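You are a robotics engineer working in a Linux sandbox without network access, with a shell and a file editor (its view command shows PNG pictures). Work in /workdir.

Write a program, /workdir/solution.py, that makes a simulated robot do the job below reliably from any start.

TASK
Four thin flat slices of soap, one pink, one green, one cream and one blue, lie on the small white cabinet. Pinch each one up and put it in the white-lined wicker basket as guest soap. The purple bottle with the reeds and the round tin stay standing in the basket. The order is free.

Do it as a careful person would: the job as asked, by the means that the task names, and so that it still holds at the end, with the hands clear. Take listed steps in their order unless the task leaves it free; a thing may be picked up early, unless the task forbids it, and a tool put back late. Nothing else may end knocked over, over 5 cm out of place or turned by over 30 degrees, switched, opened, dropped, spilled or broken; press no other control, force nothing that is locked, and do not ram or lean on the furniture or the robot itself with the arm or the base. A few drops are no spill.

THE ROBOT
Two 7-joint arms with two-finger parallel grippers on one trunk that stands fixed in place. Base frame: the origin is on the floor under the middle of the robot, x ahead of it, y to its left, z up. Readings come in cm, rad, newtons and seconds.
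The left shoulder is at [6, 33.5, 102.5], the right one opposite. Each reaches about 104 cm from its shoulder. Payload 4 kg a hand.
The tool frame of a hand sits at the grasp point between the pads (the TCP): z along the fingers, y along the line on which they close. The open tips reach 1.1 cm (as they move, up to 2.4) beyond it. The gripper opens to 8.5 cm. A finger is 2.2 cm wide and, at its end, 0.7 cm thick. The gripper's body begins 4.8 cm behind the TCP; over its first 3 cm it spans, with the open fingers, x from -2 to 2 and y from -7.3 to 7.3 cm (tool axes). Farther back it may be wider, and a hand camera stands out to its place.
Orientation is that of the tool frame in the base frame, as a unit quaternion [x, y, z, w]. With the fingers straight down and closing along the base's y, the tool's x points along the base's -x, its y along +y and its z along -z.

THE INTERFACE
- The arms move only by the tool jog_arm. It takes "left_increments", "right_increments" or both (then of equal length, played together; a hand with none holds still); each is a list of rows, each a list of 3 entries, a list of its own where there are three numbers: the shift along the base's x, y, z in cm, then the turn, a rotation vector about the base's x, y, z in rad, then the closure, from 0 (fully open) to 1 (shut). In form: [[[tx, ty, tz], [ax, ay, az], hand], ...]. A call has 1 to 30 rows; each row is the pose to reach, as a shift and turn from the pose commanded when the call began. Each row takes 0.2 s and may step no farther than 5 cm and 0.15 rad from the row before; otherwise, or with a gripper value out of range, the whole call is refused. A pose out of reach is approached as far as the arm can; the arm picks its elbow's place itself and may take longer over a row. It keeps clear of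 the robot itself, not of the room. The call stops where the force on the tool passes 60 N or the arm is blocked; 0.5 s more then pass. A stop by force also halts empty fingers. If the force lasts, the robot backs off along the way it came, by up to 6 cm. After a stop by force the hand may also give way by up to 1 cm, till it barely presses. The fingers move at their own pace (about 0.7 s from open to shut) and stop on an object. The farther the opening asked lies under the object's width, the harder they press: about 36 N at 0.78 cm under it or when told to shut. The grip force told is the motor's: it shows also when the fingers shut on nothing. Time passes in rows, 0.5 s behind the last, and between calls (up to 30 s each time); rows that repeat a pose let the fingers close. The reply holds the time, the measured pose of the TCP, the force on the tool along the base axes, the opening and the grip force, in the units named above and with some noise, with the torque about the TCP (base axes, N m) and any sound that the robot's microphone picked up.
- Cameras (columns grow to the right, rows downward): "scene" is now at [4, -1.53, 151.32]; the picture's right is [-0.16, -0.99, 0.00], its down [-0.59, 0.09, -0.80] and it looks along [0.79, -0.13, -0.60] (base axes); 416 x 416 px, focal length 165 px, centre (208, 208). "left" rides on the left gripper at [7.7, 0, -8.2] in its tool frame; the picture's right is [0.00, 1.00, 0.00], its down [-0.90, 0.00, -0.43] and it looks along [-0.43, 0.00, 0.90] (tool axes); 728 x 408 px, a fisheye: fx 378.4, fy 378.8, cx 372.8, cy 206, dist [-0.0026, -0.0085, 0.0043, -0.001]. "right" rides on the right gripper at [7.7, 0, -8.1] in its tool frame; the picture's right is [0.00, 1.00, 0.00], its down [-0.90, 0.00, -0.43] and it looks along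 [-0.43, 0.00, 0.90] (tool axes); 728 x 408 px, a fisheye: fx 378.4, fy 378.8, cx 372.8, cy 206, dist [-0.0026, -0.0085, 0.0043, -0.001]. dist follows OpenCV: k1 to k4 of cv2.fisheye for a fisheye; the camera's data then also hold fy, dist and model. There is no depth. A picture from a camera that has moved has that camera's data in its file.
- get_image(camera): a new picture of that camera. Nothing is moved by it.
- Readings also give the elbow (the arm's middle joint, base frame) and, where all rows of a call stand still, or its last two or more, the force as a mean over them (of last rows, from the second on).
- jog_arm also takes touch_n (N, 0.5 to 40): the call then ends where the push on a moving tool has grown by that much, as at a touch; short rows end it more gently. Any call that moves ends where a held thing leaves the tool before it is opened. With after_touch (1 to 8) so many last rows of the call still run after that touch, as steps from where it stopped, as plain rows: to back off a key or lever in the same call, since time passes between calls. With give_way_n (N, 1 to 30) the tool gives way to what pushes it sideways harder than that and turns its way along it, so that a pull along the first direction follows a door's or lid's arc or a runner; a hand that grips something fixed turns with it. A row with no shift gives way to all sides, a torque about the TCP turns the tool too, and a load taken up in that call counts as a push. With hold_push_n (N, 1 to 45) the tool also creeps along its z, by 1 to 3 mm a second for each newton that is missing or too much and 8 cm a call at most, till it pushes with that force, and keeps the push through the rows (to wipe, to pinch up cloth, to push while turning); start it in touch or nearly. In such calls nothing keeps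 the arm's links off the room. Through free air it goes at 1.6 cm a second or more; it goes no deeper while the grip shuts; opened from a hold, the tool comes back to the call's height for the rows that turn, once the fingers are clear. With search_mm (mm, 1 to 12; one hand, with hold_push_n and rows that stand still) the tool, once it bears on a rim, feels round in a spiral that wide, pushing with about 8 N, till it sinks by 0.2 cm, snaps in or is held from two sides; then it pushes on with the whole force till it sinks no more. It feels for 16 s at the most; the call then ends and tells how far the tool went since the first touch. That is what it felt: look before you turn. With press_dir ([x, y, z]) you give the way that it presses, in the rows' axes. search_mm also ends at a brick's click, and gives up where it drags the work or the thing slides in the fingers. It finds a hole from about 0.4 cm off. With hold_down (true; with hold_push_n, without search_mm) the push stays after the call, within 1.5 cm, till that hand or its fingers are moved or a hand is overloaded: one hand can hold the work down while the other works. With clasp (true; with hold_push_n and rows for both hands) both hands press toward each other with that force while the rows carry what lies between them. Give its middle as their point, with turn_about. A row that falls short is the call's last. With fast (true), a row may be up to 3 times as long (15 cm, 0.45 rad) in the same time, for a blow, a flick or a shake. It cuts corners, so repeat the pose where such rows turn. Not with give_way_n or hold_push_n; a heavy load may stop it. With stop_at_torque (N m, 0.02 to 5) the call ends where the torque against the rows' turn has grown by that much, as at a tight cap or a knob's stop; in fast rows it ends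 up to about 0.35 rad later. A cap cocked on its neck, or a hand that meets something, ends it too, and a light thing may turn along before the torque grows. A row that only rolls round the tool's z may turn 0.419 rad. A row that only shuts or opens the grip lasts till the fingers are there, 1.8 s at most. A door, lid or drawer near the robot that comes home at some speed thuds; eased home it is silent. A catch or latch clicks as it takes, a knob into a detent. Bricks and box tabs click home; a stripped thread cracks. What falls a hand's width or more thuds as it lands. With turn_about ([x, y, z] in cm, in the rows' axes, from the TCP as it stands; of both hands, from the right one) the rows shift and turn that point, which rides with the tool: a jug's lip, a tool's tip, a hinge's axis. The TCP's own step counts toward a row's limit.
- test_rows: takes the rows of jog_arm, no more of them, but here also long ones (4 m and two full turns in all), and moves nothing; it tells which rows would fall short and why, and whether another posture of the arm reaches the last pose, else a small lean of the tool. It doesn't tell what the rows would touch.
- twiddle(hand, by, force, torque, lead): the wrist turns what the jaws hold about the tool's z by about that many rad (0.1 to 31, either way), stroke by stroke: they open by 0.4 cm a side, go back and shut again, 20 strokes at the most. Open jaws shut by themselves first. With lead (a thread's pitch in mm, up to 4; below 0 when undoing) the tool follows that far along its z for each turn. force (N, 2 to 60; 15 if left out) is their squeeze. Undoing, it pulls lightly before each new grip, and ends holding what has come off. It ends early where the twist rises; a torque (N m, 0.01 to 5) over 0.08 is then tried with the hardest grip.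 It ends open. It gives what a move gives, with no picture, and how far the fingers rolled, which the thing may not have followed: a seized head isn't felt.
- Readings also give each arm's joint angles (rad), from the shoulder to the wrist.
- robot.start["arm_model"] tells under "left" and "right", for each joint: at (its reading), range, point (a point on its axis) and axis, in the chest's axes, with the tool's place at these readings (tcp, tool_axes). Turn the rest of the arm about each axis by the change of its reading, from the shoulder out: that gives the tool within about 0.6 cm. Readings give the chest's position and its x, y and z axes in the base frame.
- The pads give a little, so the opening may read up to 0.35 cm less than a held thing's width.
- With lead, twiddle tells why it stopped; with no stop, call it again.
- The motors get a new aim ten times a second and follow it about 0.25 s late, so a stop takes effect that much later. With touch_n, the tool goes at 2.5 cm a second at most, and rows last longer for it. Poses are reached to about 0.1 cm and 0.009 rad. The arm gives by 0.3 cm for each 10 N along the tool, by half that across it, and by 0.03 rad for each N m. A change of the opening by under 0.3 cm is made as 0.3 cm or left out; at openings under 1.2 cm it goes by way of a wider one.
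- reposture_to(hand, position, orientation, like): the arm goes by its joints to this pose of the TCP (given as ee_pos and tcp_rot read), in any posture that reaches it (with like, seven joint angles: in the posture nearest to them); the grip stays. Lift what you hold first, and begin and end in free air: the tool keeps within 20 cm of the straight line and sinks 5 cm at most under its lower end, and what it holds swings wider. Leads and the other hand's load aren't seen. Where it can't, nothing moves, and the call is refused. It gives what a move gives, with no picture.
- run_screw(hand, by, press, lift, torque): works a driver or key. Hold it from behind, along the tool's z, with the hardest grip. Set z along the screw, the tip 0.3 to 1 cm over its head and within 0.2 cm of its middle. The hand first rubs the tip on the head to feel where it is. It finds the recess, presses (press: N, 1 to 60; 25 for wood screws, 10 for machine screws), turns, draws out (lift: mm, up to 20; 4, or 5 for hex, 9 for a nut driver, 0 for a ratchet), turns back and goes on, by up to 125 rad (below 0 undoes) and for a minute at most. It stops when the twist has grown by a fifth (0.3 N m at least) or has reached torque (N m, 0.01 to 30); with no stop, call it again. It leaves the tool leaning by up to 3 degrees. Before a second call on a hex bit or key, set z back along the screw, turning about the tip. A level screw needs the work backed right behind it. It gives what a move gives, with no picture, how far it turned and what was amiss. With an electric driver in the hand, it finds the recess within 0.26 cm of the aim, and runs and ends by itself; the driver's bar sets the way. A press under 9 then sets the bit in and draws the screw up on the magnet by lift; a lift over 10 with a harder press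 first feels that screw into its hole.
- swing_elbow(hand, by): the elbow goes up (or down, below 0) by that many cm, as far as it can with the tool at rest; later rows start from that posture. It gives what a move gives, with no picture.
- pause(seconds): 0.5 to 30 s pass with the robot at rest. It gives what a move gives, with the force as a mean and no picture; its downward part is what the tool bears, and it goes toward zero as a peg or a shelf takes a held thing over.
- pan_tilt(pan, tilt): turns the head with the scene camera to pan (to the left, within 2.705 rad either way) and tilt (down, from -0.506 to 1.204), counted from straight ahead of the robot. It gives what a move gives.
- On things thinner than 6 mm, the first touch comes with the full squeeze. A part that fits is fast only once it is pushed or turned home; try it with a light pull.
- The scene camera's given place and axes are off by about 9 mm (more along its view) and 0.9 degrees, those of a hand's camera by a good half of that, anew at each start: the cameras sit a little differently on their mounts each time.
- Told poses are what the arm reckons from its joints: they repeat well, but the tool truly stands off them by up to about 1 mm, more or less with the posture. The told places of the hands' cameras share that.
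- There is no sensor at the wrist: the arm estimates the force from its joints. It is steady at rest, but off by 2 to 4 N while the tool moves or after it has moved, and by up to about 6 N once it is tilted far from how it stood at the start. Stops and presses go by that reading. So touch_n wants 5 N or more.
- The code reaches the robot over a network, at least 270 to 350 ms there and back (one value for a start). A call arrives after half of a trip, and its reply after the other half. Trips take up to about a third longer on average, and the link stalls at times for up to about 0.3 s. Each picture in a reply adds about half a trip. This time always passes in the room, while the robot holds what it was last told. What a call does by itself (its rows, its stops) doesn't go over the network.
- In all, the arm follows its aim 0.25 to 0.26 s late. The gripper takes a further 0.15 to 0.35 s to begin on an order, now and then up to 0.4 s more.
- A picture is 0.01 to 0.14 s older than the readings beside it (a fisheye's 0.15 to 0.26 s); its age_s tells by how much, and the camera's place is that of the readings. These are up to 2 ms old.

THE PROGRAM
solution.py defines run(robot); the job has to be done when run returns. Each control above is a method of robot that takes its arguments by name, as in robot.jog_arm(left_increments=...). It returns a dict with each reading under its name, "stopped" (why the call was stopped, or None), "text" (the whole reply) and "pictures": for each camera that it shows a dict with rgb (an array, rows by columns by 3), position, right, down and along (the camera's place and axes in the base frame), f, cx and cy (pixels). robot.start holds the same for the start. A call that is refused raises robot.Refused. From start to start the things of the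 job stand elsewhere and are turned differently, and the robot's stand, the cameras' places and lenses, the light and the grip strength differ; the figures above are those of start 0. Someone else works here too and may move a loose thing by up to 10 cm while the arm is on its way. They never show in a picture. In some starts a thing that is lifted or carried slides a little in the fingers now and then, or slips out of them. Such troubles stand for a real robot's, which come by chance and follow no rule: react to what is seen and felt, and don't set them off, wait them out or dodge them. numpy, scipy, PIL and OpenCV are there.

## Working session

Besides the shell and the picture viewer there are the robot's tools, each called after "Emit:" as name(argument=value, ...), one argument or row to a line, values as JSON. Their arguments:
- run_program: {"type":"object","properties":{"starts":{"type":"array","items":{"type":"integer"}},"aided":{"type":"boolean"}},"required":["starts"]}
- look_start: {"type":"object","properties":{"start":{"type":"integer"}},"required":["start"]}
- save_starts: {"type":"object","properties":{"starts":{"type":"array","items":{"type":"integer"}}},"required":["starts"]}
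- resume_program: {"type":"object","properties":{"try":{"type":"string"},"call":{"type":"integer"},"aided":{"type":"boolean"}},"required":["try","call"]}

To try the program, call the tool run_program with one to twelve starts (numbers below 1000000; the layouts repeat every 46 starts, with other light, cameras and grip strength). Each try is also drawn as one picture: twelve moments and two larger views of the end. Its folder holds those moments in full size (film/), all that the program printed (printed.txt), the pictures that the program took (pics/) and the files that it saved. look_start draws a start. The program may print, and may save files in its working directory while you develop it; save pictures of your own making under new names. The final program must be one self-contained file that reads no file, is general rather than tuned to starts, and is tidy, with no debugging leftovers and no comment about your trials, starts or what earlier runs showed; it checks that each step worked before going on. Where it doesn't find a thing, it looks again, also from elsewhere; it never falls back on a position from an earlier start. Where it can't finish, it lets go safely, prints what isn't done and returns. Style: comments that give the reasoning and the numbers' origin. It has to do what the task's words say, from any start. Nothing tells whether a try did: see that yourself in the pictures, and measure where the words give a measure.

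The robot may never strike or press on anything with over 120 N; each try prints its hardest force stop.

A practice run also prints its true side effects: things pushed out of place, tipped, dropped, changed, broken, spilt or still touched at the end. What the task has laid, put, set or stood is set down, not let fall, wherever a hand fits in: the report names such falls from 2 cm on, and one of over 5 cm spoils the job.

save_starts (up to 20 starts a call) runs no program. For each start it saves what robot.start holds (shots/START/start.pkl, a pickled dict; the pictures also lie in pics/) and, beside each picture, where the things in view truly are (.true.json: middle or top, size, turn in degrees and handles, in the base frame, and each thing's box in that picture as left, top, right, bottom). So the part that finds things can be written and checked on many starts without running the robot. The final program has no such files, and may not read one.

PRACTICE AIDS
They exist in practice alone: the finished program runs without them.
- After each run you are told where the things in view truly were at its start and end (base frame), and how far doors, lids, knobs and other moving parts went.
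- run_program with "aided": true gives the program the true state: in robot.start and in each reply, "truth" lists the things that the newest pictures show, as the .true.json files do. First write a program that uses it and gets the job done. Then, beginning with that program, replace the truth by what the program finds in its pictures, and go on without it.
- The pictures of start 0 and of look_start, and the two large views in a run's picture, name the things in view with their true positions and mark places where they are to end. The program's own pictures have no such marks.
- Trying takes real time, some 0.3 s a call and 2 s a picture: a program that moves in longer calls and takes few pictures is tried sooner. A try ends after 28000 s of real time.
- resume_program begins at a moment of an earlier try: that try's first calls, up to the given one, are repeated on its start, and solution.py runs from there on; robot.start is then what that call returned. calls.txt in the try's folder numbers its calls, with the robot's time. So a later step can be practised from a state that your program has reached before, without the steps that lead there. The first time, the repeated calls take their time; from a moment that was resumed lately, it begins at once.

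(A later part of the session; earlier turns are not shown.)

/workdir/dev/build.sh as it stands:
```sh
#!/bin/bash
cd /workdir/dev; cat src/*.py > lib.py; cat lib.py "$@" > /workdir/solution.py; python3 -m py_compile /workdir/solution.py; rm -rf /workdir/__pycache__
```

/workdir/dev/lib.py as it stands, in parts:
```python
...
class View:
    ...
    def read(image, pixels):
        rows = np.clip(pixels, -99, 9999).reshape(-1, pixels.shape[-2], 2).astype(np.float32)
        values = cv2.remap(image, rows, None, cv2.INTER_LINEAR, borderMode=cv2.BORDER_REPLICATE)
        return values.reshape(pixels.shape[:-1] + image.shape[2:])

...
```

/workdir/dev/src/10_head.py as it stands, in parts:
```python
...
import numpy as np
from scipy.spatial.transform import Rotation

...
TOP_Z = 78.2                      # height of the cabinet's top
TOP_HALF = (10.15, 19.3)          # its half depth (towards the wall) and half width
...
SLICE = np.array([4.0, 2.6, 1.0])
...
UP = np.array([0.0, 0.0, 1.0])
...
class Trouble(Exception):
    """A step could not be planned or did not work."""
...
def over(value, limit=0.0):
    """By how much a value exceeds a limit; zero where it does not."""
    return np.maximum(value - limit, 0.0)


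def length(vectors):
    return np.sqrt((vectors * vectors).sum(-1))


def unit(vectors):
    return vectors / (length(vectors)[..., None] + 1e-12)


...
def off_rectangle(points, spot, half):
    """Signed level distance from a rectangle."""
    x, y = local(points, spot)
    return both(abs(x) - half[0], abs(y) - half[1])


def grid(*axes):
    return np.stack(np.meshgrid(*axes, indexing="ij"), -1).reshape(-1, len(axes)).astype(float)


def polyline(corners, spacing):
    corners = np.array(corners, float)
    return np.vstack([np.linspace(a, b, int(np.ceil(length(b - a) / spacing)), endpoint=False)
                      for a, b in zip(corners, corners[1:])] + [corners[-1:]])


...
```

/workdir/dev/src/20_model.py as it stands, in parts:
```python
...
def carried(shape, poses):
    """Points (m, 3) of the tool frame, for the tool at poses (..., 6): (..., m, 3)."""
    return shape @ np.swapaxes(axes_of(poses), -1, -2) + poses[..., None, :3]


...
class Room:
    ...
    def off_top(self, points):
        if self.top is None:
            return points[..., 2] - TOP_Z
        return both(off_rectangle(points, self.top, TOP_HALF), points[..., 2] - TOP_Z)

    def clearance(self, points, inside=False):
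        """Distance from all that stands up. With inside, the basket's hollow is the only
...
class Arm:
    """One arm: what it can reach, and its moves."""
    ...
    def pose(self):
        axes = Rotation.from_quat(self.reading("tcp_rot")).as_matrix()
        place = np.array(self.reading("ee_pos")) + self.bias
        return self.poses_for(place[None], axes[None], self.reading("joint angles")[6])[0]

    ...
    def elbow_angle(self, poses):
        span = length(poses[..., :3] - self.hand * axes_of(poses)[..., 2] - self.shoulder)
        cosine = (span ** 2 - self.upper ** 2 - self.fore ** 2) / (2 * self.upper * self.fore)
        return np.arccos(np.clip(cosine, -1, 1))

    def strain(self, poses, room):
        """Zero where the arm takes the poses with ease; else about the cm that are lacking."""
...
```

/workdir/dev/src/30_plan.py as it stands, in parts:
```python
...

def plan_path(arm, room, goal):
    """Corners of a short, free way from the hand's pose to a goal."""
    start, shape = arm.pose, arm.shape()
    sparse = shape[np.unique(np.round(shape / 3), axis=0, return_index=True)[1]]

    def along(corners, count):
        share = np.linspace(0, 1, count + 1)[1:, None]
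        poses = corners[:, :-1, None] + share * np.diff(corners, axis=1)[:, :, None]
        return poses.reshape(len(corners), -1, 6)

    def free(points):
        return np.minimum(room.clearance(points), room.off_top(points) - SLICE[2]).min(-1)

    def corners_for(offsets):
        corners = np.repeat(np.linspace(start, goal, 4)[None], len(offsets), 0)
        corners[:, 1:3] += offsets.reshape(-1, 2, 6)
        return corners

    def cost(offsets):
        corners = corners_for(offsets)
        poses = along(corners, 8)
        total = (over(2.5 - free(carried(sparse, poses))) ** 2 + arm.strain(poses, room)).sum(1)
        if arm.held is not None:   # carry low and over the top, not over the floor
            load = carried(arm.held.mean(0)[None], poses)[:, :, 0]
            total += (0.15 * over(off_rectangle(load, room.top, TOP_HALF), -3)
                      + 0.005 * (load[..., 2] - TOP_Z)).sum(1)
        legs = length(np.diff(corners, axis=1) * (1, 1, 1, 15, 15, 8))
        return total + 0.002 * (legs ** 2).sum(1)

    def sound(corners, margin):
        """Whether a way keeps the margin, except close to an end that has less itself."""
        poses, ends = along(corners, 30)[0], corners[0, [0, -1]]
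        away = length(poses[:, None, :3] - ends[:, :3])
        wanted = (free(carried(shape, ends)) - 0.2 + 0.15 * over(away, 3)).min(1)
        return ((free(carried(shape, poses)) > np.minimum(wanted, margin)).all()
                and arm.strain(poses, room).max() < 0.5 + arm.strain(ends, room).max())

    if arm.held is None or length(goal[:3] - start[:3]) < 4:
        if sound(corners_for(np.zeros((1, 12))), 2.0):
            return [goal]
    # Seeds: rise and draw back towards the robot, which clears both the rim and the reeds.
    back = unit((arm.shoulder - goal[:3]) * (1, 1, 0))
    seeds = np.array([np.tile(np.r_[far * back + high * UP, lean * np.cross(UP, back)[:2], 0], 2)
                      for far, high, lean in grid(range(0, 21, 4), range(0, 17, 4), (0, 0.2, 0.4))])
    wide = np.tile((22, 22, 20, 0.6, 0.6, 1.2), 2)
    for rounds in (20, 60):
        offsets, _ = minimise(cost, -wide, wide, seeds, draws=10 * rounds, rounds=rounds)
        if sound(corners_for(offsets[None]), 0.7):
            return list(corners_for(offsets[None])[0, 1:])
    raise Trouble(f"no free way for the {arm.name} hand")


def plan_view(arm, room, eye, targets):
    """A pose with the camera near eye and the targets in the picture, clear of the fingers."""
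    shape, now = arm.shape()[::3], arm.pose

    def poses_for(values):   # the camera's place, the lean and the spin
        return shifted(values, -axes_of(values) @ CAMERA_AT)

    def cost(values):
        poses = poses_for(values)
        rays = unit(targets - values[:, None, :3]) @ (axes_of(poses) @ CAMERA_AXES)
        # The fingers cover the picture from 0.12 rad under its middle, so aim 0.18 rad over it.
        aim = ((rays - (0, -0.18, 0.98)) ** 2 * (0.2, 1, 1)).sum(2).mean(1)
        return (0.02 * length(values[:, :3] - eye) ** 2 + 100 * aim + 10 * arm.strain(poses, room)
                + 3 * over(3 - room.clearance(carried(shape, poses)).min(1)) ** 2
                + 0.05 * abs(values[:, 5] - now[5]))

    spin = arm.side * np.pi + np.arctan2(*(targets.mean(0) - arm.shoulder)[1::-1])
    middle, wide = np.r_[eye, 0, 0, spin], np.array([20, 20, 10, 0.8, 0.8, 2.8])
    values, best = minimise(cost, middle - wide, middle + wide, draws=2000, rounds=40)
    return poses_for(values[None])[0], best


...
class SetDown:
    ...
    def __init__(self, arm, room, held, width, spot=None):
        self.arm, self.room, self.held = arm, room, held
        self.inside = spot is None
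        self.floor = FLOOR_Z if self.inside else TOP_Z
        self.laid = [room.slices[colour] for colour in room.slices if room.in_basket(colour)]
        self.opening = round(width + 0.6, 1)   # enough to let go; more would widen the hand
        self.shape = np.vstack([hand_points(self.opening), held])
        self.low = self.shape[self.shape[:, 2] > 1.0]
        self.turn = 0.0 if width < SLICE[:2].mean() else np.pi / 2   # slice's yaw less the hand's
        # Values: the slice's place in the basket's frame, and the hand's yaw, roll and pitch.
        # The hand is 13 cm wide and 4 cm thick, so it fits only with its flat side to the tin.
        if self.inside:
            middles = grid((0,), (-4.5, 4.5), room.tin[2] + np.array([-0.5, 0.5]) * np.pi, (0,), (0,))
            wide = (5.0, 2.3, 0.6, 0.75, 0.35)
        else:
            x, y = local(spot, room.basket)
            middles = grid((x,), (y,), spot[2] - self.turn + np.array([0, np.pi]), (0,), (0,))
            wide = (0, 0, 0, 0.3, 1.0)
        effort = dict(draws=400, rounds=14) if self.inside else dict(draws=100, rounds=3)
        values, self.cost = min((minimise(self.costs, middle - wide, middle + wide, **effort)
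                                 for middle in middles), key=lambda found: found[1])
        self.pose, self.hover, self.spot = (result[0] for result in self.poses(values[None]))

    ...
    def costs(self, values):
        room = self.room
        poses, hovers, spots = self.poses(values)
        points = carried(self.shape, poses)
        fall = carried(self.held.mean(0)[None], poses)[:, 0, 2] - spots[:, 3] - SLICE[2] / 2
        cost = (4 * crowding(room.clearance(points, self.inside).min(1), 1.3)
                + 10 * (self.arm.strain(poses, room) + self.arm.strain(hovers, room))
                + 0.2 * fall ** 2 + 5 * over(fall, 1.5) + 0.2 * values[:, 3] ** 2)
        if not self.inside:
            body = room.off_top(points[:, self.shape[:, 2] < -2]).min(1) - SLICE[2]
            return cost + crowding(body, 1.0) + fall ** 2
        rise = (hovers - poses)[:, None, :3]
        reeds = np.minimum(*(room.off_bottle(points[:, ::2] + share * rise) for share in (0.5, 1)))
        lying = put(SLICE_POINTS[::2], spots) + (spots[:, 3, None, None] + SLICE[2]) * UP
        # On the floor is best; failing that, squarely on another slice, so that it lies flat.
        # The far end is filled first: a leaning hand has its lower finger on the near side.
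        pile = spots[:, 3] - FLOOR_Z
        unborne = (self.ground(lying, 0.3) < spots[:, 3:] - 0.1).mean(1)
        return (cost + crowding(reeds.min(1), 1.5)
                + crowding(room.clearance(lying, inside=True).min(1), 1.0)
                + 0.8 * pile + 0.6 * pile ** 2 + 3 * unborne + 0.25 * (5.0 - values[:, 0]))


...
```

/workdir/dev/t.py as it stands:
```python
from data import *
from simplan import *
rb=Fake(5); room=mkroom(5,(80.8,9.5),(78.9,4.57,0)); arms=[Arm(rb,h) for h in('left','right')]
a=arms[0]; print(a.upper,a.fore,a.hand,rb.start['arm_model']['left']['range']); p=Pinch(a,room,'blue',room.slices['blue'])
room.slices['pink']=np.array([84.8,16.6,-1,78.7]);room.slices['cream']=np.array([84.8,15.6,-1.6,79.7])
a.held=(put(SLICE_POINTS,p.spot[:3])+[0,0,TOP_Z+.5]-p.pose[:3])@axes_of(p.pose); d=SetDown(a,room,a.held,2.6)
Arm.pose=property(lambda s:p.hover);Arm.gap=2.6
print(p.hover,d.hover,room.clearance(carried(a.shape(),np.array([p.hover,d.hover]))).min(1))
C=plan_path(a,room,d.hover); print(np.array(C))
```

```bash
cd /workdir/dev && python3 - <<'E'
s=open('src/30_plan.py').read()
a=s.index('def plan_path'); b=s.index('def plan_view')
s=s[:a]+'''def plan_path(arm, room, goal):
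    """Poses along a short, free way from the hand's pose to a goal."""
    start, shape = arm.pose, arm.shape()
    cells = np.round(shape / np.where(shape[:, 2:] > 0, 1.5, 3))
    sparse = shape[np.unique(cells, axis=0, return_index=True)[1]]
    scale = np.array([1, 1, 1, 15, 15, 8])   # about the cm that the hand's far parts move
    ends = np.array([start, goal])

    def free(points):
        return np.minimum(room.clearance(points), room.off_top(points) - SLICE[2])

    def penalty(poses):
        total = (length(over(3.0 - free(carried(sparse, poses))) ** 2)
                 + 3 * arm.strain(poses, room))
        if arm.held is not None:   # carry low and over the top, not over the floor
            load = carried(arm.held.mean(0)[None], poses)[..., 0, :]
            total += (0.05 * over(off_rectangle(load, room.top, TOP_HALF), -4) ** 2
                      + 0.02 * (load[..., 2] - TOP_Z))
        return total

    def band(values):
        """Cost and gradient of the way as an elastic band that the things push away."""
        poses = values.reshape(-1, 6) / scale
        probes = penalty(poses[:, None] + 0.02 * np.eye(7, 6) / scale)
        legs = np.diff(np.vstack([start, poses, goal]), axis=0) * scale
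        slope = (probes[:, :6] - probes[:, 6:]) / 0.02 - 0.6 * np.diff(legs, axis=0)
        return probes[:, 6].sum() + 0.3 * (legs ** 2).sum(), slope.ravel()

    def sound(way, margin):
        """Whether a way keeps the margin, except close to an end that has less itself."""
        poses = polyline(np.vstack([start, way]) * scale, 0.7) / scale
        away = length(poses[:, None, :3] - ends[:, :3])
        wanted = (free(carried(shape, ends)).min(1) - 0.2 + 0.15 * over(away, 3)).min(1)
        return ((free(carried(shape, poses)).min(1) > np.minimum(wanted, margin)).all()
                and arm.strain(poses, room).max() < 0.5 + arm.strain(ends, room).max())

    if (arm.held is None or length(goal[:3] - start[:3]) < 4) and sound(ends[1:], 2.5):
        return ends[1:]
    # First guesses rise and draw back towards the robot, which clears the rim and the reeds.
    back = unit((arm.shoulder - goal[:3]) * (1, 1, 0))
    share = np.linspace(0, 1, 14 + int(length((goal - start) * scale) / 3))[1:-1, None]
    guesses = np.array([start + share * (goal - start) + np.sin(np.pi * share) ** 0.6
                        * np.r_[far * back + high * UP, lean * np.cross(UP, back)[:2], 0]
                        for far, high, lean in grid(range(0, 25, 6), range(0, 21, 5), (0, 0.3))])
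    for guess in guesses[np.argsort(penalty(guesses).sum(1))[[0, 3, 9]]]:
        values = minimize(band, (guess * scale).ravel(), jac=True, method="L-BFGS-B",
                          options={"maxfun": 80}).x
        way = np.vstack([values.reshape(-1, 6) / scale, goal])
        if sound(way, 0.8):
            return way
    raise Trouble(f"no free way for the {arm.name} hand")


'''+s[b:]
s=s.replace('''                + 0.2 * fall ** 2 + 5 * over(fall, 1.5) + 0.2 * values[:, 3] ** 2)
''','''                + 0.2 * fall ** 2 + 5 * over(fall, 1.5) + 0.2 * values[:, 3] ** 2)
        if self.arm.held is not None:
            cost += 0.1 * abs(poses[:, 5] - self.spin)
''')
s=s.replace('''        self.inside = spot is None
''','''        self.inside, self.spin = spot is None, arm.pose[5]
''')
open('src/30_plan.py','w').write(s)
s=open('src/10_head.py').read()
s=s.replace('from scipy.spatial','from scipy.optimize import minimize\nfrom scipy.spatial')
open('src/10_head.py','w').write(s)
E
sed -i 's/minimise(/evolve(/g' src/*.py; ./build.sh truth_job.py; cat >> t.py <<'E'
import time; t=time.time(); C=plan_path(a,room,d.hover); print(time.time()-t,room.clearance(carried(a.shape(),C)).min(1),a.elbow_angle(C))
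E
python3 t.py
```

```text
42.08072480364377 31.446907638112844 30.95009854588512 [[-3.05433, 3.05433], [-2.19911, 2.19911], [-3.05433, 3.05433], [0.03491, 2.53073], [-3.05433, 3.05433], [-2.04204, 2.04204], [-3.05433, 3.05433]]
[78.22 23.06 85.64 -0.21 -0.01  4.75] [80.62 15.6  92.31 -0.08 -0.2   1.49] [1.09 1.8 ]
[[77.9  24.37 87.02 -0.2  -0.02  4.56]
 [77.68 24.43 88.45 -0.19 -0.02  4.37]
 [77.52 24.21 89.91 -0.19 -0.03  4.21]
 [77.41 23.63 91.26 -0.19 -0.04  4.04]
 [77.35 22.81 92.18 -0.19 -0.05  3.89]
 [77.31 22.04 92.68 -0.19 -0.06  3.75]
 [77.27 21.43 92.94 -0.19 -0.07  3.61]
 [77.24 20.97 93.09 -0.18 -0.09  3.47]
 [77.27 20.6  93.2  -0.18 -0.1   3.32]
 [77.39 20.28 93.28 -0.17 -0.11  3.18]
 [77.51 19.95 93.35 -0.16 -0.12  3.04]
 [77.68 19.6  93.41 -0.15 -0.13  2.89]
 [77.95 19.24 93.46 -0.14 -0.14  2.75]
 [78.23 18.86 93.49 -0.14 -0.15  2.61]
 [78.51 18.47 93.5  -0.13 -0.15  2.47]
 [78.79 18.08 93.49 -0.12 -0.16  2.32]
 [79.06 17.69 93.47 -0.12 -0.17  2.18]
 [79.33 17.3  93.44 -0.11 -0.18  2.04]
 [79.6  16.9  93.39 -0.11 -0.18  1.9 ]
 [79.86 16.51 93.32 -0.1  -0.19  1.75]
 [80.24 16.06 93.1  -0.09 -0.2   1.62]
 [80.62 15.6  92.31 -0.08 -0.2   1.49]]
0.24501895904541016 [2.26 2.25 2.03 2.12 2.53 2.87 2.95 2.96 2.97 2.97 2.97 2.97 2.97 2.97 2.95 2.91 2.86 2.81 2.76 2.56 2.54 1.8 ] [0.32 0.33 0.33 0.31 0.32 0.35 0.4  0.45 0.49 0.5  0.51 0.52 0.5  0.48 0.46 0.44 0.43 0.41 0.4  0.39 0.33 0.28]
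```

Emit:
run_program(
  starts=[0,2,31],
  aided=true,
)

```text
start 0: the program ran to its end; ended at 311 s after 113 calls; force stops 0; side effects: none; picture: runs/010_start0/film.png
truly, at the start (base frame, cm): soap end middle [74.8, -15.5, 78.7], turned -2.0 degrees; wicker basket top [71.5, 4.5, 78.7], turned 0.0 degrees; soap end middle [65.4, -13.0, 78.7], turned 143.0 degrees; soap end middle [71.8, -10.2, 78.7], turned 20.0 degrees; soap end middle [69.0, 16.7, 78.7], turned 90.0 degrees; diffuser flower middle [75.1, -0.6, 88.9], turned -20.0 degrees
truly, at the end (base frame, cm): soap end middle [73.5, 11.0, 79.2], turned -95.0 degrees; wicker basket top [71.5, 4.5, 78.7], turned 0.0 degrees; soap end middle [76.2, 9.6, 79.2], turned 80.0 degrees; soap end middle [70.8, 10.2, 79.2], turned 87.0 degrees; soap end middle [75.7, 9.9, 80.2], turned 86.0 degrees; hair band middle [55.8, 54.5, 85.0], its own corners [[52.5, 54.3, 75.0], [56.7, 54.0, 74.6], [58.7, 55.8, 78.0], [54.2, 55.6, 77.5]], 11% lying open; sweatshirt middle [66.9, 61.8, 98.8], its own corners (two of the hem, then the upper outer ends) [[55.8, 74.8, 58.0], [78.8, 48.5, 69.1], [80.8, 70.3, 127.8], [69.2, 80.3, 126.9]], the middle of its top edge [73.8, 73.8, 127.8], 25% lying open; basin tap lever middle [75.0, -54.8, 92.1], turned to -0.0 degrees (shut 0.0, open 25.0); dressing gown middle [70.7, 74.8, 104.4], turned 0.0 degrees
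truly, parts that move: basin tap lever turns from 0 (shut) to 25 (open) degrees: -0 at the start, -0 to -0 on the way, -0 at the end

start 2: the program ran to its end; ended at 387 s after 154 calls; force stops 0; side effects: none; picture: runs/010_start2/film.png
truly, at the start (base frame, cm): soap end middle [91.4, -18.2, 78.7], turned 117.0 degrees; soap end middle [77.2, -12.7, 78.7], turned -179.0 degrees; soap end middle [89.1, -9.8, 78.7], turned -13.0 degrees; soap end middle [84.2, 16.7, 78.7], turned 90.0 degrees
truly, at the end (base frame, cm): soap end middle [91.9, 10.1, 81.2], turned -94.0 degrees; soap end middle [91.1, 10.4, 79.2], turned 94.0 degrees; soap end middle [92.3, 10.3, 82.2], turned -84.0 degrees; soap end middle [91.1, 10.6, 80.2], turned 111.0 degrees; hair band middle [65.8, 54.5, 85.0], its own corners [[62.5, 54.3, 75.0], [66.7, 54.0, 74.6], [68.7, 55.8, 78.0], [64.2, 55.6, 77.5]], 11% lying open; sweatshirt middle [76.9, 61.8, 98.8], its own corners (two of the hem, then the upper outer ends) [[65.8, 74.8, 58.0], [88.8, 48.5, 69.1], [90.8, 70.3, 127.8], [79.2, 80.3, 126.9]], the middle of its top edge [83.8, 73.8, 127.8], 25% lying open
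truly, parts that move: basin tap lever turns from 0 (shut) to 25 (open) degrees: -0 at the start, -0 to -0 on the way, -0 at the end; pop-up plug slides from 0 (shut) to 11 (open) mm: -0 at the start, -0 to -0 on the way, -0 at the end

start 31: the program ran to its end; ended at 498 s after 183 calls; force stops 0; side effects: none; picture: runs/010_start31/film.png
truly, at the start (base frame, cm): soap end middle [88.8, -16.7, 78.7], turned -148.0 degrees; soap end middle [88.9, -10.8, 78.7], turned -91.0 degrees; soap end middle [84.8, -10.0, 78.7], turned -95.0 degrees; soap end middle [82.8, 16.7, 78.7], turned 90.0 degrees
truly, at the end (base frame, cm): soap end middle [88.5, 8.3, 79.7], turned 98.0 degrees; soap end middle [88.2, 11.8, 80.3], turned 112.0 degrees; soap end middle [85.7, 9.7, 79.2], turned 95.0 degrees; soap end middle [90.4, 10.9, 79.2], turned 124.0 degrees; hair band middle [65.8, 54.5, 85.0], its own corners [[62.5, 54.3, 75.0], [66.7, 54.0, 74.6], [68.7, 55.8, 78.0], [64.2, 55.6, 77.5]], 11% lying open; sweatshirt middle [76.9, 61.8, 98.8], its own corners (two of the hem, then the upper outer ends) [[65.8, 74.8, 58.0], [88.8, 48.5, 69.1], [90.8, 70.3, 127.8], [79.2, 80.3, 126.9]], the middle of its top edge [83.8, 73.8, 127.8], 25% lying open
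truly, parts that move: pop-up plug slides from 0 (shut) to 11 (open) mm: -0 at the start, -0 to -0 on the way, -0 at the end; basin tap lever turns from 0 (shut) to 25 (open) degrees: -0 at the start, -0 to -0 on the way, -0 at the end
```

```bash
cd /workdir/runs; for n in 2 31; do echo "#### $n"; grep -vE "^view|^ up|^coarse|^basket|^ grip" 010_start$n/log.txt | sed -E 's/\] \[[-0-9., ]*\] \[[-0-9., ]*\]$/]/' | cut -c1-150; done; grep -h MOVED 010*/log.txt | cut -c1-300; echo; grep -h "(array" 010*/jog.txt | cut -c1-420
```

```text
#### 2
top [83.88 -0.48 -0.01] 0.5792838931083679 0.5226737857625192 0.7408434058093347 [ 0.32  0.01 -0.01]
== t 63.2 green left q 0 cost 0.15 [  0.13 -28.56 180.55] lay [0.61 8.98] relay False
 touch True [-0.01 -0.01 -0.06  0.   -0.    0.  ]
 inhand [-0.55 -0.01  2.13] model [-0.6  -0.    2.14] tilt 0 gap 2.6
 set cost 0.83 [4.19 6.13]
 inhand [-0.71 -0.06  2.2 ] model [-0.6  -0.    2.14] tilt 39 gap 2.6
 touch True [ 0.05 -0.03 -0.05 -0.   -0.   -0.01]
 laid [91.2, 10.4, 79.2] 95.0 0 basket [86.7, 4.5, 82.6] 3.0 tin [85.7, 6.0, 82.9] -12.0
== t 110.6 blue left q 2 cost 1.71 [-34.1  -10.27 279.12] lay [ 1.87 11.38] relay False
 touch False [-0.05  0.   -0.08 -0.    0.   -0.  ]
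 inhand [0.34 0.11 2.55] model [ 0.24 -0.    2.53] tilt 0 gap 2.64
 set cost 1.98 [4.24 5.77]
 inhand [0.37 0.11 2.52] model [ 0.24 -0.    2.53] tilt 37 gap 2.64
 touch True [ 0.02  0.02 -0.06 -0.    0.    0.  ]
 laid [91.1, 10.7, 80.2] 110.0 0 basket [86.7, 4.5, 82.6] 3.0 tin [85.7, 6.0, 82.9] -12.0
== t 49.5 pink right q 1 cost 2.05 [  12.32  -38.88 -162.52] lay [ 5.03 15.97] relay True
 touch True [ 0.   -0.05 -0.01  0.01  0.   -0.  ]
 inhand [-0.33 -0.02  2.44] model [-0.45  0.    2.4 ] tilt 0 gap 4.2
 set cost 0.07 [-11.17 -18.28]
 inhand [-0.43  0.06  2.36] model [-0.45  0.    2.4 ] tilt 1 gap 4.2
 touch True [-0.01 -0.02 -0.06 -0.01 -0.01  0.  ]
 laid [76.6, -14.3, 78.7] 152.0 0 basket [86.7, 4.5, 82.6] 3.0 tin [85.7, 6.0, 82.9] -12.0
== t 173.8 pink left q 0 cost 0.10 [-11.25 -20.9  151.96] lay [ 5.03 15.97] relay False
 touch False [ 0.04 -0.02 -0.06 -0.   -0.01 -0.  ]
 inhand [-0.61 -0.04  2.16] model [-0.54 -0.    2.09] tilt 0 gap 2.6
 set cost 5.16 [4.24 5.95]
 inhand [-0.73  0.12  2.06] model [-0.54 -0.    2.09] tilt 46 gap 2.6
 touch True [ 0.1   0.06 -0.1  -0.01 -0.01 -0.  ]
 laid [91.8, 10.0, 81.2] -94.0 0 basket [86.7, 4.5, 82.6] 3.0 tin [85.7, 6.0, 82.9] -12.0
== t 224.2 cream right q 3 cost 2.15 [  42.56  -25.2  -118.85] lay [ 9.11 16.78] relay True
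 touch False [-0.   -0.08 -0.1   0.01 -0.   -0.  ]
 inhand [-0.55  0.02  2.26] model [-0.79 -0.    1.92] tilt 1 gap 4.12
 set cost 0.01 [-11.17 -18.28]
 inhand [-0.5   0.09  2.35] model [-0.79 -0.    1.92] tilt 0 gap 4.12
 touch True [ 0.05  0.    0.01  0.   -0.01 -0.  ]
 laid [77.0, -13.8, 78.7] -30.0 0 basket [86.7, 4.5, 82.6] 3.0 tin [85.7, 6.0, 82.9] -12.0
== t 286.2 cream left q 2 cost 0.11 [-11.99 -21.   150.1 ] lay [ 9.11 16.78] relay False
 touch True [ 0.07  0.12 -0.06  0.   -0.    0.  ]
 inhand [-0.97 -0.23  7.06] model [-0.61  0.    2.13] tilt 0 gap 2.6
 set cost 8.98 [4.71 5.28]
 inhand [-0.72 -0.15  2.14] model [-0.61  0.    2.13] tilt 44 gap 2.6
 touch True [ 0.02 -0.05 -0.1  -0.   -0.   -0.  ]
 laid [92.3, 10.3, 82.2] -84.0 0 basket [86.7, 4.5, 82.6] 3.0 tin [85.7, 6.0, 82.9] -12.0
#### 31
top [84.05 -0.41  0.  ] 0.4445416331291199 0.4221520659940741 0.6512373849721595 [-0.02  0.03 -0.02]
== t 84.2 blue left q 0 cost 1.18 [-34.79  -7.77  96.69] lay [0.42 3.49] relay False
 touch False [ 0.04 -0.02 -0.03 -0.   -0.   -0.  ]
 inhand [-0.28 -0.01  2.58] model [-0.27  0.    2.55] tilt 0 gap 2.64
 set cost 0.52 [5.   5.98]
 inhand [-0.21  0.16  2.64] model [-0.27  0.    2.55] tilt 42 gap 2.64
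 touch True [ 0.05 -0.02  0.05 -0.    0.   -0.  ]
 laid [89.8, 10.7, 79.2] 110.0 0 basket [85.3, 4.5, 82.6] 3.0 tin [84.3, 6.0, 82.9] -12.0
== t 69.3 pink right q 2 cost 0.11 [  12.91  -21.04 -328.21] lay [2.22 5.83] relay True
 touch True [-0.02  0.01 -0.03  0.    0.    0.  ]
 inhand [0.45 0.04 2.18] model [ 0.49 -0.    2.18] tilt 0 gap 2.6
 set cost 0.51 [ -9.13 -20.93]
 inhand [0.52 0.06 2.08] model [ 0.49 -0.    2.18] tilt 0 gap 2.6
 touch True [-0.   -0.01 -0.02  0.   -0.   -0.  ]
 laid [76.9, -16.6, 78.7] 145.0 0 basket [85.3, 4.5, 82.6] 3.0 tin [84.3, 6.0, 82.9] -12.0
== t 145.2 pink left q 0 cost 0.13 [-15.32 -21.84 145.  ] lay [2.22 5.83] relay False
 touch True [ 0.06 -0.08  0.08 -0.    0.   -0.  ]
 inhand [-0.58 -0.    2.25] model [-0.61 -0.    2.23] tilt 0 gap 2.6
 set cost 2.60 [4.72 5.74]
 inhand [-0.5   0.12  2.28] model [-0.61 -0.    2.23] tilt 38 gap 2.6
 touch True [ 0.11 -0.05  0.26 -0.01 -0.    0.  ]
 laid [89.6, 10.0, 80.2] 83.0 0 basket [85.3, 4.5, 82.6] 3.0 tin [84.3, 6.0, 82.9] -12.0
== t 207.2 cream right q 0 cost 1.50 [  33.34  -12.67 -102.37] lay [4.21 7.04] relay True
 touch False [ 0.06  0.04 -0.04  0.   -0.   -0.  ]
 inhand [-0.67 -0.05  2.33] model [-0.71  0.    2.24] tilt 0 gap 2.64
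 set cost 0.15 [ -9.04 -18.43]
 inhand [-0.73 -0.06  2.2 ] model [-0.71  0.    2.24] tilt 1 gap 2.64
 touch True [ 0.07  0.09 -0.04  0.   -0.   -0.  ]
 laid [76.9, -14.1, 78.7] 173.0 0 basket [85.3, 4.5, 82.6] 3.0 tin [84.3, 6.0, 82.9] -12.0
== t 268.2 cream left q 0 cost 0.14 [ -3.55 -27.21 172.9 ] lay [4.21 7.04] relay False
 touch True [ 0.   -0.01  0.07  0.   -0.   -0.  ]
 inhand [-0.67 -0.08  2.32] model [-0.63 -0.    2.29] tilt 0 gap 2.6
 set cost 4.55 [4.66 5.47]
 inhand [-0.62  0.06  2.32] model [-0.63 -0.    2.29] tilt 34 gap 2.6
 touch True [-0.01 -0.14 -0.47 -0.01 -0.   -0.01]
 laid [85.7, 9.7, 79.2] 94.0 0 basket [85.3, 4.5, 82.6] 3.0 tin [84.3, 6.0, 82.9] -12.0
== t 321.5 green right q 3 cost 4.07 [  14.35  -37.54 -165.26] lay [3.93 6.5 ] relay True
 touch True [ 0.02 -0.   -0.04 -0.   -0.01 -0.01]
 inhand [-1.2  -0.09  2.12] model [-1.14  0.    2.2 ] tilt 2 gap 4.2
 set cost 0.07 [ -9.13 -20.93]
 inhand [-1.21 -0.11  2.25] model [-1.14  0.    2.2 ] tilt 0 gap 4.04
 touch True [-0.02  0.07  0.06 -0.   -0.   -0.  ]
 laid [76.8, -16.6, 78.7] -38.0 0 basket [85.3, 4.5, 82.6] 3.0 tin [84.3, 6.0, 82.9] -12.0
== t 383.2 green left q 2 cost 0.13 [-16.22 -21.03 142.31] lay [3.93 6.5 ] relay False
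 touch True [ 0.08 -0.02 -0.09  0.   -0.    0.  ]
 inhand [-0.85 -0.12  7.04] model [-0.57 -0.    2.15] tilt 0 gap 2.6
 set cost 4.24 [3.47 5.65]
 inhand [-0.46 -0.01  2.55] model [-0.57 -0.    2.15] tilt 41 gap 2.6
 touch True [ 0.05 -0.02  0.15  0.    0.   -0.  ]
 laid [88.2, 11.8, 80.3] 112.0 31 basket [85.3, 4.5, 82.6] 3.0 tin [84.3, 6.0, 82.9] -12.0

left 8 t 135.3 to [83.26 20.14 85.18 -0.6  -0.18  4.87] miss 0.33 0.003 [-0.05  1.35  0.12  0.28 -0.73  1.41 -1.58] model 0.34 [ 1.36 -1.58] (array([ 0.04, -0.01, -0.32, -0.  ,  0.  , -0.  ]), '')
left 8 t 246.1 to [ 74.8  -13.33  85.44  -0.2   -0.36   2.65] miss 0.34 0.002 [ 0.58  1.22 -0.15  0.47  0.21  1.04 -0.18] model 0.45 [ 1.06 -0.15] (array([-0.09, -0.05, -0.32, -0.  , -0.  , -0.  ]), '')
right 7 t 307.5 to [ 87.07 -13.18  84.08   0.74  -0.44  -2.07] miss 0.51 0.010 [-0.25  1.46 -1.19  0.65  0.49  0.83  1.04] model 0.69 [0.93 1.56] (array([ 0.01,  0.13, -0.49, -0.  ,  0.01,  0.01]), '')
left 7 t 109.4 to [82.09 20.2  85.14 -0.61 -0.14  1.69] miss 0.38 0.006 [-0.07  1.36 -0.01  0.25 -0.61  1.46  1.57] model 0.31 [1.42 1.58] (array([ 0.01,  0.04, -0.38,  0.  ,  0.01,  0.  ]), '')
right 8 t 289.7 to [ 83.64 -12.98  85.2    0.58  -0.22  -1.79] miss 0.33 0.002 [-2.96 -1.36 -2.11  0.43 -1.61  1.46  1.58] model 0.40 [1.24 1.45] (array([ 0.02, -0.07, -0.32,  0.  , -0.  , -0.  ]), '')
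```

```bash
cd /workdir/runs; grep ^right 010_start31/jog.txt | awk '$2>9' | sed -E 's/ +/ /g' | cut -c1-140 | head -34; echo; grep ^left 010_start0/jog.txt | awk '$2>13' | sed -E 's/ +/ /g' | cut -c1-140 | head -16
```

```text
right 18 t 4.8 to [ 38.16 -34.29 111.06 -0.1 -0.23 -1.77] miss 0.05 0.002 [-1.26 -0.29 -0.94 1.79 -0.22 1.28 1.71] model 1.81 [1.25 1.27] 
right 18 t 9.3 to [ 36.11 -46.13 110.47 -0.19 -0.46 -3.54] miss 0.04 0.003 [-1.72 -0.52 -0.67 2.03 -0.67 1.17 0.81] model 2.04 [0.91 0. ] 
right 24 t 28.9 to [ 63.39 -18.1 111. 0.41 -0.38 -5.54] miss 0.05 0.005 [-2.39 -0.84 -1.46 1.32 -1.44 1.75 -1.82] model 1.33 [ 1.05 -2.33] 
right 24 t 36.2 to [ 36.11 -46.13 110.47 -0.19 -0.46 -3.54] miss 0.13 0.001 [-1.72 -0.51 -0.67 2.03 -0.67 1.17 0.82] model 2.04 [0.91 0. ] 
right 13 t 58.4 to [ 59.32 -27.71 107.75 0.06 -0.39 -3.31] miss 0.05 0.007 [-2.24 -0.65 -1.62 1.5 -0.91 1.31 0.45] model 1.51 [ 0.96 -0.26] 
right 12 t 61.9 to [ 78.01 -12.8 105.64 0.26 -0.33 -3.13] miss 0.12 0.004 [-2.73 -0.99 -1.98 0.54 -1.22 1.56 0.08] model 0.53 [ 1.34 -0.18] 
right 13 t 66.1 to [ 57.38 -29.17 108.07 0.04 -0.4 -3.33] miss 0.04 0.009 [-2.2 -0.61 -1.57 1.57 -0.89 1.28 0.48] model 1.57 [ 0.95 -0.26] 
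right 12 t 69.3 to [ 36.11 -46.13 110.47 -0.19 -0.46 -3.54] miss 0.07 0.007 [-1.7 -0.5 -0.67 2.02 -0.65 1.16 0.79] model 2.04 [0.91 0. ] 
right 15 t 149.2 to [ 63.53 -30.89 96.96 0.03 -0.41 -4.72] miss 0.05 0.003 [-2.39 -0.92 -1.61 1.61 -1.25 1.28 -0.69] model 1.63 [ 0.66 -1.59
right 15 t 153.2 to [ 87. -17.8 85.42 0.23 -0.37 -5.73] miss 0.03 0.002 [-2.85 -1.34 -1.85 0.46 -1.5 1.33 -2.41] model 0.45 [ 1.08 -2.65] 
right 12 t 159.6 to [ 88.42 -16.92 80.18 0.23 -0.37 -5.73] miss 0.57 0.002 [-2.89 -1.42 -1.86 0.34 -1.51 1.27 -2.48] model 0.31 [ 1.09 -2.66
right 17 t 175.3 to [ 83.33 -15.6 85.62 0.07 -0.36 -3.99] miss 0.03 0.005 [-2.65 -1.31 -1.77 0.68 -1.39 1.3 -0.66] model 0.66 [ 1. -1.08] 
right 16 t 179.4 to [ 79.88 -15.8 85.57 -0.1 -0.35 -2.25] miss 0.09 0.003 [-2.51 -1.3 -1.75 0.8 -1.21 1.27 1.03] model 0.79 [1. 0.47] 
right 16 t 183.5 to [ 76.54 -16.46 83.4 -0.25 -0.35 -0.62] miss 0.06 0.007 [-2.4 -1.29 -1.83 0.94 -0.99 1.15 2.63] model 0.94 [0.97 1.93] 
right 24 t 190.5 to [ 76.6 -16.39 79.79 -0.25 -0.35 -0.62] miss 1.09 0.002 [-2.4 -1.32 -1.85 0.96 -1.01 1.11 2.63] model 0.96 [0.91 1.89] 
right 14 t 203.5 to [ 56.4 -31.24 96.88 -0.22 -0.41 -2.07] miss 0.11 0.006 [-2.08 -0.95 -1.44 1.83 -1.09 1.09 1.91] model 1.84 [0.67 0.51] 
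right 14 t 207.2 to [ 36.11 -46.13 110.47 -0.19 -0.46 -3.54] miss 0.11 0.008 [-2.12 -0.7 -0.69 2.02 -0.87 1.46 1.12] model 2.04 [0.91 0. ] 
right 15 t 272.1 to [ 62.03 -28.1 96.72 0.23 -0.33 -2.58] miss 0.10 0.006 [-2.48 -0.88 -1.69 1.59 -1.27 1.43 1.46] model 1.60 [0.77 0.8 ] 
right 15 t 276.0 to [ 83.64 -12.98 85.2 0.58 -0.22 -1.79] miss 0.11 0.005 [-2.97 -1.35 -2.12 0.43 -1.61 1.46 1.58] model 0.40 [1.24 1.45] 
right 12 t 282.1 to [ 84.49 -10.72 80.38 0.58 -0.22 -1.79] miss 0.53 0.003 [-2.97 -1.43 -2.12 0.34 -1.62 1.39 1.54] model 0.31 [1.2 1.43] 
right 22 t 298.7 to [ 76.22 -13.95 83.46 -0.15 -0.6 -3.26] miss 0.10 0.004 [-2.2 -1.35 -1.69 1.31 -1.41 0.9 0.26] model 1.32 [ 0.53 -1.16] 
right 24 t 305.7 to [ 76.23 -13.91 79.77 -0.15 -0.6 -3.26] miss 1.15 0.010 [-2.2 -1.38 -1.72 1.32 -1.45 0.86 0.28] model 1.32 [ 0.49 -1.25] 
right 13 t 317.9 to [ 56.15 -30.06 96.98 -0.17 -0.53 -3.4 ] miss 0.12 0.005 [-2.01 -0.92 -1.42 1.97 -1.25 0.98 0.71] model 1.97 [ 0.49 -0.99
right 13 t 321.5 to [ 36.11 -46.13 110.47 -0.19 -0.46 -3.54] miss 0.09 0.003 [-1.86 -0.56 -0.7 2.02 -0.73 1.25 0.91] model 2.04 [0.91 0. ] 
right 15 t 387.6 to [ 63.1 -27.71 100.34 0.05 -0.56 -3.18] miss 0.14 0.004 [-2.23 -0.76 -1.66 1.74 -1.24 1.02 0.85] model 1.76 [ 0.48 -0.17]
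right 14 t 391.4 to [ 85.97 -12.01 84.8 0.25 -0.66 -2.88] miss 0.10 0.005 [-2.54 -1.24 -2.02 1.07 -1.63 0.87 0.85] model 1.07 [0.36 0.24] 
right 12 t 397.8 to [ 88.43 -11.11 80.14 0.25 -0.66 -2.89] miss 0.56 0.006 [-2.59 -1.34 -2.04 0.94 -1.65 0.83 0.79] model 0.93 [0.37 0.22] 
right 12 t 412.3 to [ 76.75 -17.26 83.62 0.61 -0.36 -2.21] miss 0.14 0.006 [-2.79 -1.19 -2.14 1.19 -1.68 1.38 1.73] model 1.19 [0.8 1.56] 
right 24 t 419.1 to [ 76.75 -17.17 79.91 0.61 -0.36 -2.21] miss 1.27 0.003 [-2.79 -1.21 -2.17 1.2 -1.7 1.33 1.77] model 1.21 [0.75 1.64] 
right 13 t 431.0 to [ 55.54 -32.34 97.64 0.19 -0.41 -2.9 ] miss 0.08 0.008 [-2.4 -0.73 -1.62 1.86 -1.23 1.29 1.36] model 1.88 [0.63 0.65] 
right 12 t 434.3 to [ 36.11 -46.13 110.47 -0.19 -0.46 -3.54] miss 0.05 0.006 [-2.03 -0.65 -0.7 2.02 -0.83 1.39 1.04] model 2.04 [0.91 0. ] 

left 17 t 13.7 to [ 43.93 19.51 112.38 -0.21 -0.38 1.49] miss 0.06 0.005 [-0. -0.08 -0.24 1.77 -0.14 1.03 1.46] model 1.78 [1.03 1.4 ] 
left 17 t 17.9 to [ 46.19 19.61 108.43 -0.41 -0.75 2.97] miss 0.04 0.010 [-0.02 -0.18 -0.1 2.26 -0.96 0.41 0.86] model 2.26 [0.36 0.74] 
left 14 t 22.6 to [ 36.32 46.68 110.49 0.2 -0.46 3.55] miss 0.09 0.005 [-0.63 -0.31 -0.13 2.03 -0.1 0.92 0.13] model 2.04 [0.91 0. ] 
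left 14 t 46.2 to [ 46.3 17.27 103.04 0.24 -0.62 3.36] miss 0.12 0.004 [-1.33 -0.45 -1.67 1.98 0.06 0.63 -0.72] model 2.00 [ 0.9 -1.52] 
left 14 t 50.1 to [ 56.3 -12.09 95.52 0.28 -0.79 3.16] miss 0.05 0.007 [-1.68 -1.05 -2.09 1.14 -0.09 0.93 -0.89] model 1.15 [ 1.17 -1.5 ] 
left 14 t 54.5 to [ 46.3 17.29 103.01 0.24 -0.62 3.36] miss 0.08 0.006 [-1.33 -0.41 -1.71 1.99 0.14 0.63 -0.8 ] model 2.00 [ 0.89 -1.51] 
left 14 t 58.3 to [ 36.32 46.68 110.49 0.2 -0.46 3.55] miss 0.07 0.005 [-0.55 -0.31 -0.07 2.04 -0.07 0.91 0.09] model 2.04 [0.91 0. ] 
left 18 t 74.0 to [57.15 18.95 95.85 -0.44 -0.73 3.17] miss 0.12 0.006 [-0.06 0.34 -0.16 2.21 -2.12 0.35 1.92] model 2.22 [0.4 1.87] 
left 17 t 92.9 to [ 64.98 -12.82 85.67 -0.05 -0.1 2.47] miss 0.05 0.006 [ 0.68 1.23 0.08 0.35 -0.06 1.45 0.02] model 0.28 [ 1.49 -0. ] 
left 19 t 113.0 to [75.05 9.84 92.25 -0.1 -0.48 1.36] miss 0.09 0.002 [ 0.28 0.79 -0.14 1.19 0.28 0.69 1.25] model 1.20 [0.68 1.34] 
left 24 t 121.9 to [75. 9.79 80.74 -0.1 -0.48 1.36] miss 0.98 0.002 [ 0.31 0.92 -0.09 1.3 0.32 0.46 1.18] model 1.30 [0.43 1.26] 
left 18 t 141.2 to [ 72.45 -15.38 85.34 -0.02 -0.48 -0.04] miss 0.08 0.004 [ 0.68 1.25 -0.32 0.44 0.66 1.14 2.28] model 0.43 [1.11 2.34] 
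left 23 t 162.2 to [66.14 -2.43 93.77 -0.09 -0.35 2.4 ] miss 0.06 0.010 [0.58 0.78 0. 1.1 0.14 0.93 0.09] model 1.10 [0.92 0.08] 
left 22 t 167.6 to [73.23 10.36 92.59 -0.08 -0.1 4.55] miss 0.08 0.005 [ 0.4 1.02 0.38 0.6 -0.39 1.44 -1.6 ] model 0.60 [ 1.4 -1.72] 
left 24 t 176.2 to [73.21 10.37 81.12 -0.09 -0.11 4.55] miss 1.16 0.003 [ 0.42 1.09 0.36 0.81 -0.4 1.17 -1.55] model 0.81 [ 1.12 -1.7 ] 
left 16 t 188.2 to [71.85 13.41 94.92 -0.24 -0.07 2.93] miss 0.09 0.005 [ 0.2 0.92 0.01 0.74 -0.22 1.36 0.05] model 0.74 [1.36 0.05] 
```

```bash
cd /workdir; grep -n "test_rows" -r dev runs/*/solution.py | cut -c1-260 | head; grep -ih -m3 "fall short\|would" runs/00[2-6]*/printed.txt | cut -c1-500 | head -5; python3 - <<'E'
import pickle,numpy as np
np.set_printoptions(precision=2,suppress=True,linewidth=200)
for n in range(0,34,3):
    s=pickle.load(open(f'/workdir/shots/{n}/start.pkl','rb')); print(n,np.array(s['left_ee_pos']),np.array(s['left_joint angles']),np.array(s['right_ee_pos']),np.array(s['right_joint angles']))
print(s['arm_model']['left'])
E
```

```text
0 [ 41.72  19.29 116.37] [ 0.08  0.19 -0.36  1.29  0.07  1.68  2.71] [ 40.33 -22.06 117.55] [-0.5   0.24 -1.07  1.3   0.21  1.72  2.62]
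3 [ 41.74  19.28 115.98] [ 0.08  0.19 -0.36  1.3   0.07  1.67  2.71] [ 40.62 -21.47 110.62] [-0.62  0.34 -1.3   1.51  0.33  1.54  2.46]
6 [ 43.33  15.36 112.33] [ 0.02  0.29 -0.59  1.32  0.16  1.58  2.55] [ 43.86 -13.81 111.75] [ 0.07  0.32 -0.58  1.3   0.17  1.57  2.52]
9 [ 44.86   9.95 108.93] [ 0.27  0.37 -0.4   1.3   0.14  1.51  2.48] [ 41.57 -19.7  114.43] [-0.18  0.21 -0.7   1.35  0.14  1.62  2.64]
12 [ 42.96  16.18 109.7 ] [-0.24  0.36 -0.97  1.42  0.29  1.52  2.43] [ 39.41 -23.86 110.44] [-0.79  0.47 -1.61  1.56  0.47  1.6   2.33]
15 [ 41.41  19.99 115.3 ] [-0.23  0.22 -0.76  1.33  0.15  1.65  2.63] [ 35.82 -11.5  114.57] [ 0.55  0.13 -0.08  1.4   0.01  1.61  2.51]
18 [ 41.62  19.64 116.2 ] [-0.36  0.28 -1.    1.28  0.24  1.7   2.54] [ 40.91 -20.93 113.33] [-0.53  0.3  -1.19  1.41  0.28  1.61  2.52]
21 [ 35.64  12.   115.56] [ 0.53  0.12 -0.1   1.38  0.01  1.64  2.52] [ 34.9  -14.07 117.76] [0.58 0.08 0.   1.35 0.   1.71 2.57]
24 [ 44.12  12.87 111.07] [ 0.13  0.33 -0.51  1.3   0.16  1.55  2.52] [ 39.65 -23.39 117.05] [-0.72  0.32 -1.4   1.34  0.32  1.74  2.52]
27 [ 44.34  12.21 111.91] [ 0.21  0.33 -0.42  1.26  0.13  1.58  2.53] [ 34.87 -14.23 115.79] [ 0.12  0.1  -0.52  1.41  0.05  1.64  2.52]
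30 [ 36.49   9.05 113.65] [ 0.65  0.18 -0.01  1.37  0.    1.59  2.48] [ 48.09 -25.41 108.18] [-0.59  0.67 -1.49  1.39  0.67  1.66  2.34]
33 [ 35.61  11.94 118.25] [ 0.61  0.13 -0.    1.28 -0.    1.73  2.53] [ 39.65 -23.25 113.92] [-0.75  0.38 -1.5   1.44  0.38  1.66  2.43]
{'at': [0.61121, 0.12863, -0.00314, 1.28264, -0.00122, 1.73276, 2.52741], 'range': [[-3.05433, 3.05433], [-2.19911, 2.19911], [-3.05433, 3.05433], [0.03491, 2.53073], [-3.05433, 3.05433], [-2.04204, 2.04204], [-3.05433, 3.05433]], 'point': [[6.0, 33.0, -12.84], [6.31, 33.44, 0.0], [8.88, 32.41, 20.86], [10.72, 30.35, 41.73], [27.17, 17.96, 45.04], [35.71, 11.92, 46.73], [35.65, 11.91, 29.98]], 'axis': [[0.0, 0.0, -1.0], [0.5739, 0.8189, 0.0], [0.105, -0.0736, 0.9917], [0.5764, 0.8172, -0.0004], [0.8068, -0.569, 0.1589], [0.5766, 0.8171, -0.0016], [-0.0028, 0.0001, -1.0]], 'slides': [False, False, False, False, False, False, False], 'tcp': [35.61, 11.91, 15.78], 'tool_axes': [[-1.0, 0.0003, 0.0028], [0.0003, 1.0, 0.0001], [-0.0028, 0.0001, -1.0]]}
```

```bash
cd /workdir/dev; cat > exp.py <<'E'


np.set_printoptions(precision=2,suppress=True,linewidth=200)
def run(robot):
    a=Arm(robot,'left')
    for rows in ([[[2,0,0],[0,0,0],0],[[4,0,0],[0,0,0],0]],[[[2,0,0],[0,0,-.1*k],0] for k in range(1,9)],[[[10*k,0,0],[0,0,0],0] for k in range(1,4)]):
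        r=robot.test_rows(left_increments=rows); print({k:v for k,v in r.items() if k!='pictures'})
    for h,by in (('right',5),('right',5)):
        try: r=robot.swing_elbow(hand=h,by=by); print(r['text'][:r['text'].find('time_s')+14],r['stopped'],r['right_joint angles'],r['right_elbow'],r['right_ee_pos'],'left_ee_pos' in r)
        except robot.Refused as e: print('refused',e)
E
./build.sh exp.py
```

```text
(no output)
```

Emit:
run_program(
  starts=[12],
  aided=true,
)

```text
start 12: the program ran to its end; ended at 5 s after 5 calls; force stops 0; side effects: none; picture: runs/011_start12/film.png
truly, at the start (base frame, cm): soap end middle [70.2, -11.6, 78.7], turned 160.0 degrees; soap end middle [79.7, -17.8, 78.7], turned 70.0 degrees; soap end middle [86.5, -15.1, 78.7], turned -13.0 degrees; soap end middle [79.5, 16.7, 78.7], turned 90.0 degrees
truly, at the end (base frame, cm): soap end middle [70.2, -11.6, 78.7], turned 160.0 degrees; soap end middle [79.7, -17.8, 78.7], turned 70.0 degrees; soap end middle [86.5, -15.1, 78.7], turned -13.0 degrees; soap end middle [79.5, 16.7, 78.7], turned 90.0 degrees
e, 'text': 'every row is in reach', 'every row is in reach': '', 'truth': [{'name': 'soap end', 'centre': [70.2, -11.6, 78.7], 'size': [4.0, 2.6, 1.0], 'yaw': 160.0, 'tilt': 0, 'foot_top_z': [78.2, 79.2]}, {'name': 'soap end', 'centre': [79.7, -17.8, 78.7], 'size': [4.0, 2.6, 1.0], 'yaw': 70.0, 'tilt': 0, 'foot_top_z': [78.2, 79.2]}, {'name': 'soap end', 'centre': [86.5, -15.1, 78.7], 'size': [4.0, 2.6, 1.0], 'yaw': -13.0, 'tilt': 0, 'foot_top_z': [78.2, 79.2]}, {'name': 'soap end', 'centre': [79.5, 16.7, 78.7], 'size': [4.0, 2.6, 1.0], 'yaw': 90.0, 'tilt': 0, 'foot_top_z': [78.2, 79.2]}]}
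{'stopped': None, 'text': 'every row is in reach', 'every row is in reach': '', 'truth': [{'name': 'soap end', 'centre': [70.2, -11.6, 78.7], 'size': [4.0, 2.6, 1.0], 'yaw': 160.0, 'tilt': 0, 'foot_top_z': [78.2, 79.2]}, {'name': 'soap end', 'centre': [79.7, -17.8, 78.7], 'size': [4.0, 2.6, 1.0], 'yaw': 70.0, 'tilt': 0, 'foot_top_z': [78.2, 79.2]}, {'name': 'soap end', 'centre': [86.5, -15.1, 78.7], 'size': [4.0, 2.6, 1.0], 'yaw': -13.0, 'tilt': 0, 'foot_top_z': [78.2, 79.2]}, {'name': 'soap end', 'centre': [79.5, 16.7, 78.7], 'size': [4.0, 2.6, 1.0], 'yaw': 90.0, 'tilt': 0, 'foot_top_z': [78.2, 79.2]}]}
{'stopped': None, 'text': 'left hand would fall short: row 3 (row 3: joint 6 at its end (1 is at the shoulder); short by 6.5 cm and 0.0 rad; no clear posture reaches the last pose from here; it does with the tool turned by [0.0, -0.524, 0.0] rad about the base axes)', 'left hand would fall short': 'row 3 (row 3: joint 6 at its end (1 is at the shoulder); short by 6.5 cm and 0.0 rad; no clear posture reaches the last pose from here; it does with the tool turned by [0.0, -0.524, 0.0] rad about the base axes)', 'truth': [{'name': 'soap end', 'centre': [70.2, -11.6, 78.7], 'size': [4.0, 2.6, 1.0], 'yaw': 160.0, 'tilt': 0, 'foot_top_z': [78.2, 79.2]}, {'name': 'soap end', 'centre': [79.7, -17.8, 78.7], 'size': [4.0, 2.6, 1.0], 'yaw': 70.0, 'tilt': 0, 'foot_top_z': [78.2, 79.2]}, {'name': 'soap end', 'centre': [86.5, -15.1, 78.7], 'size': [4.0, 2.6, 1.0], 'yaw': -13.0, 'tilt': 0, 'foot_top_z': [78.2, 79.2]}, {'name': 'soap end', 'centre': [79.5, 16.7, 78.7], 'size': [4.0, 2.6, 1.0], 'yaw': 90.0, 'tilt': 0, 'foot_top_z': [78.2, 79.2]}]}
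time_s: 2.7
le None [-0.691, 0.218, -1.173, 1.564, 0.202, 1.492, 2.651] [12.01, -39.1, 143.7] [39.4, -23.87, 110.44] True
time_s: 4.5
le None [-0.405, 0.131, -0.766, 1.569, 0.093, 1.477, 2.775] [10.3, -35.58, 144.29] [39.4, -23.87, 110.44] True
```

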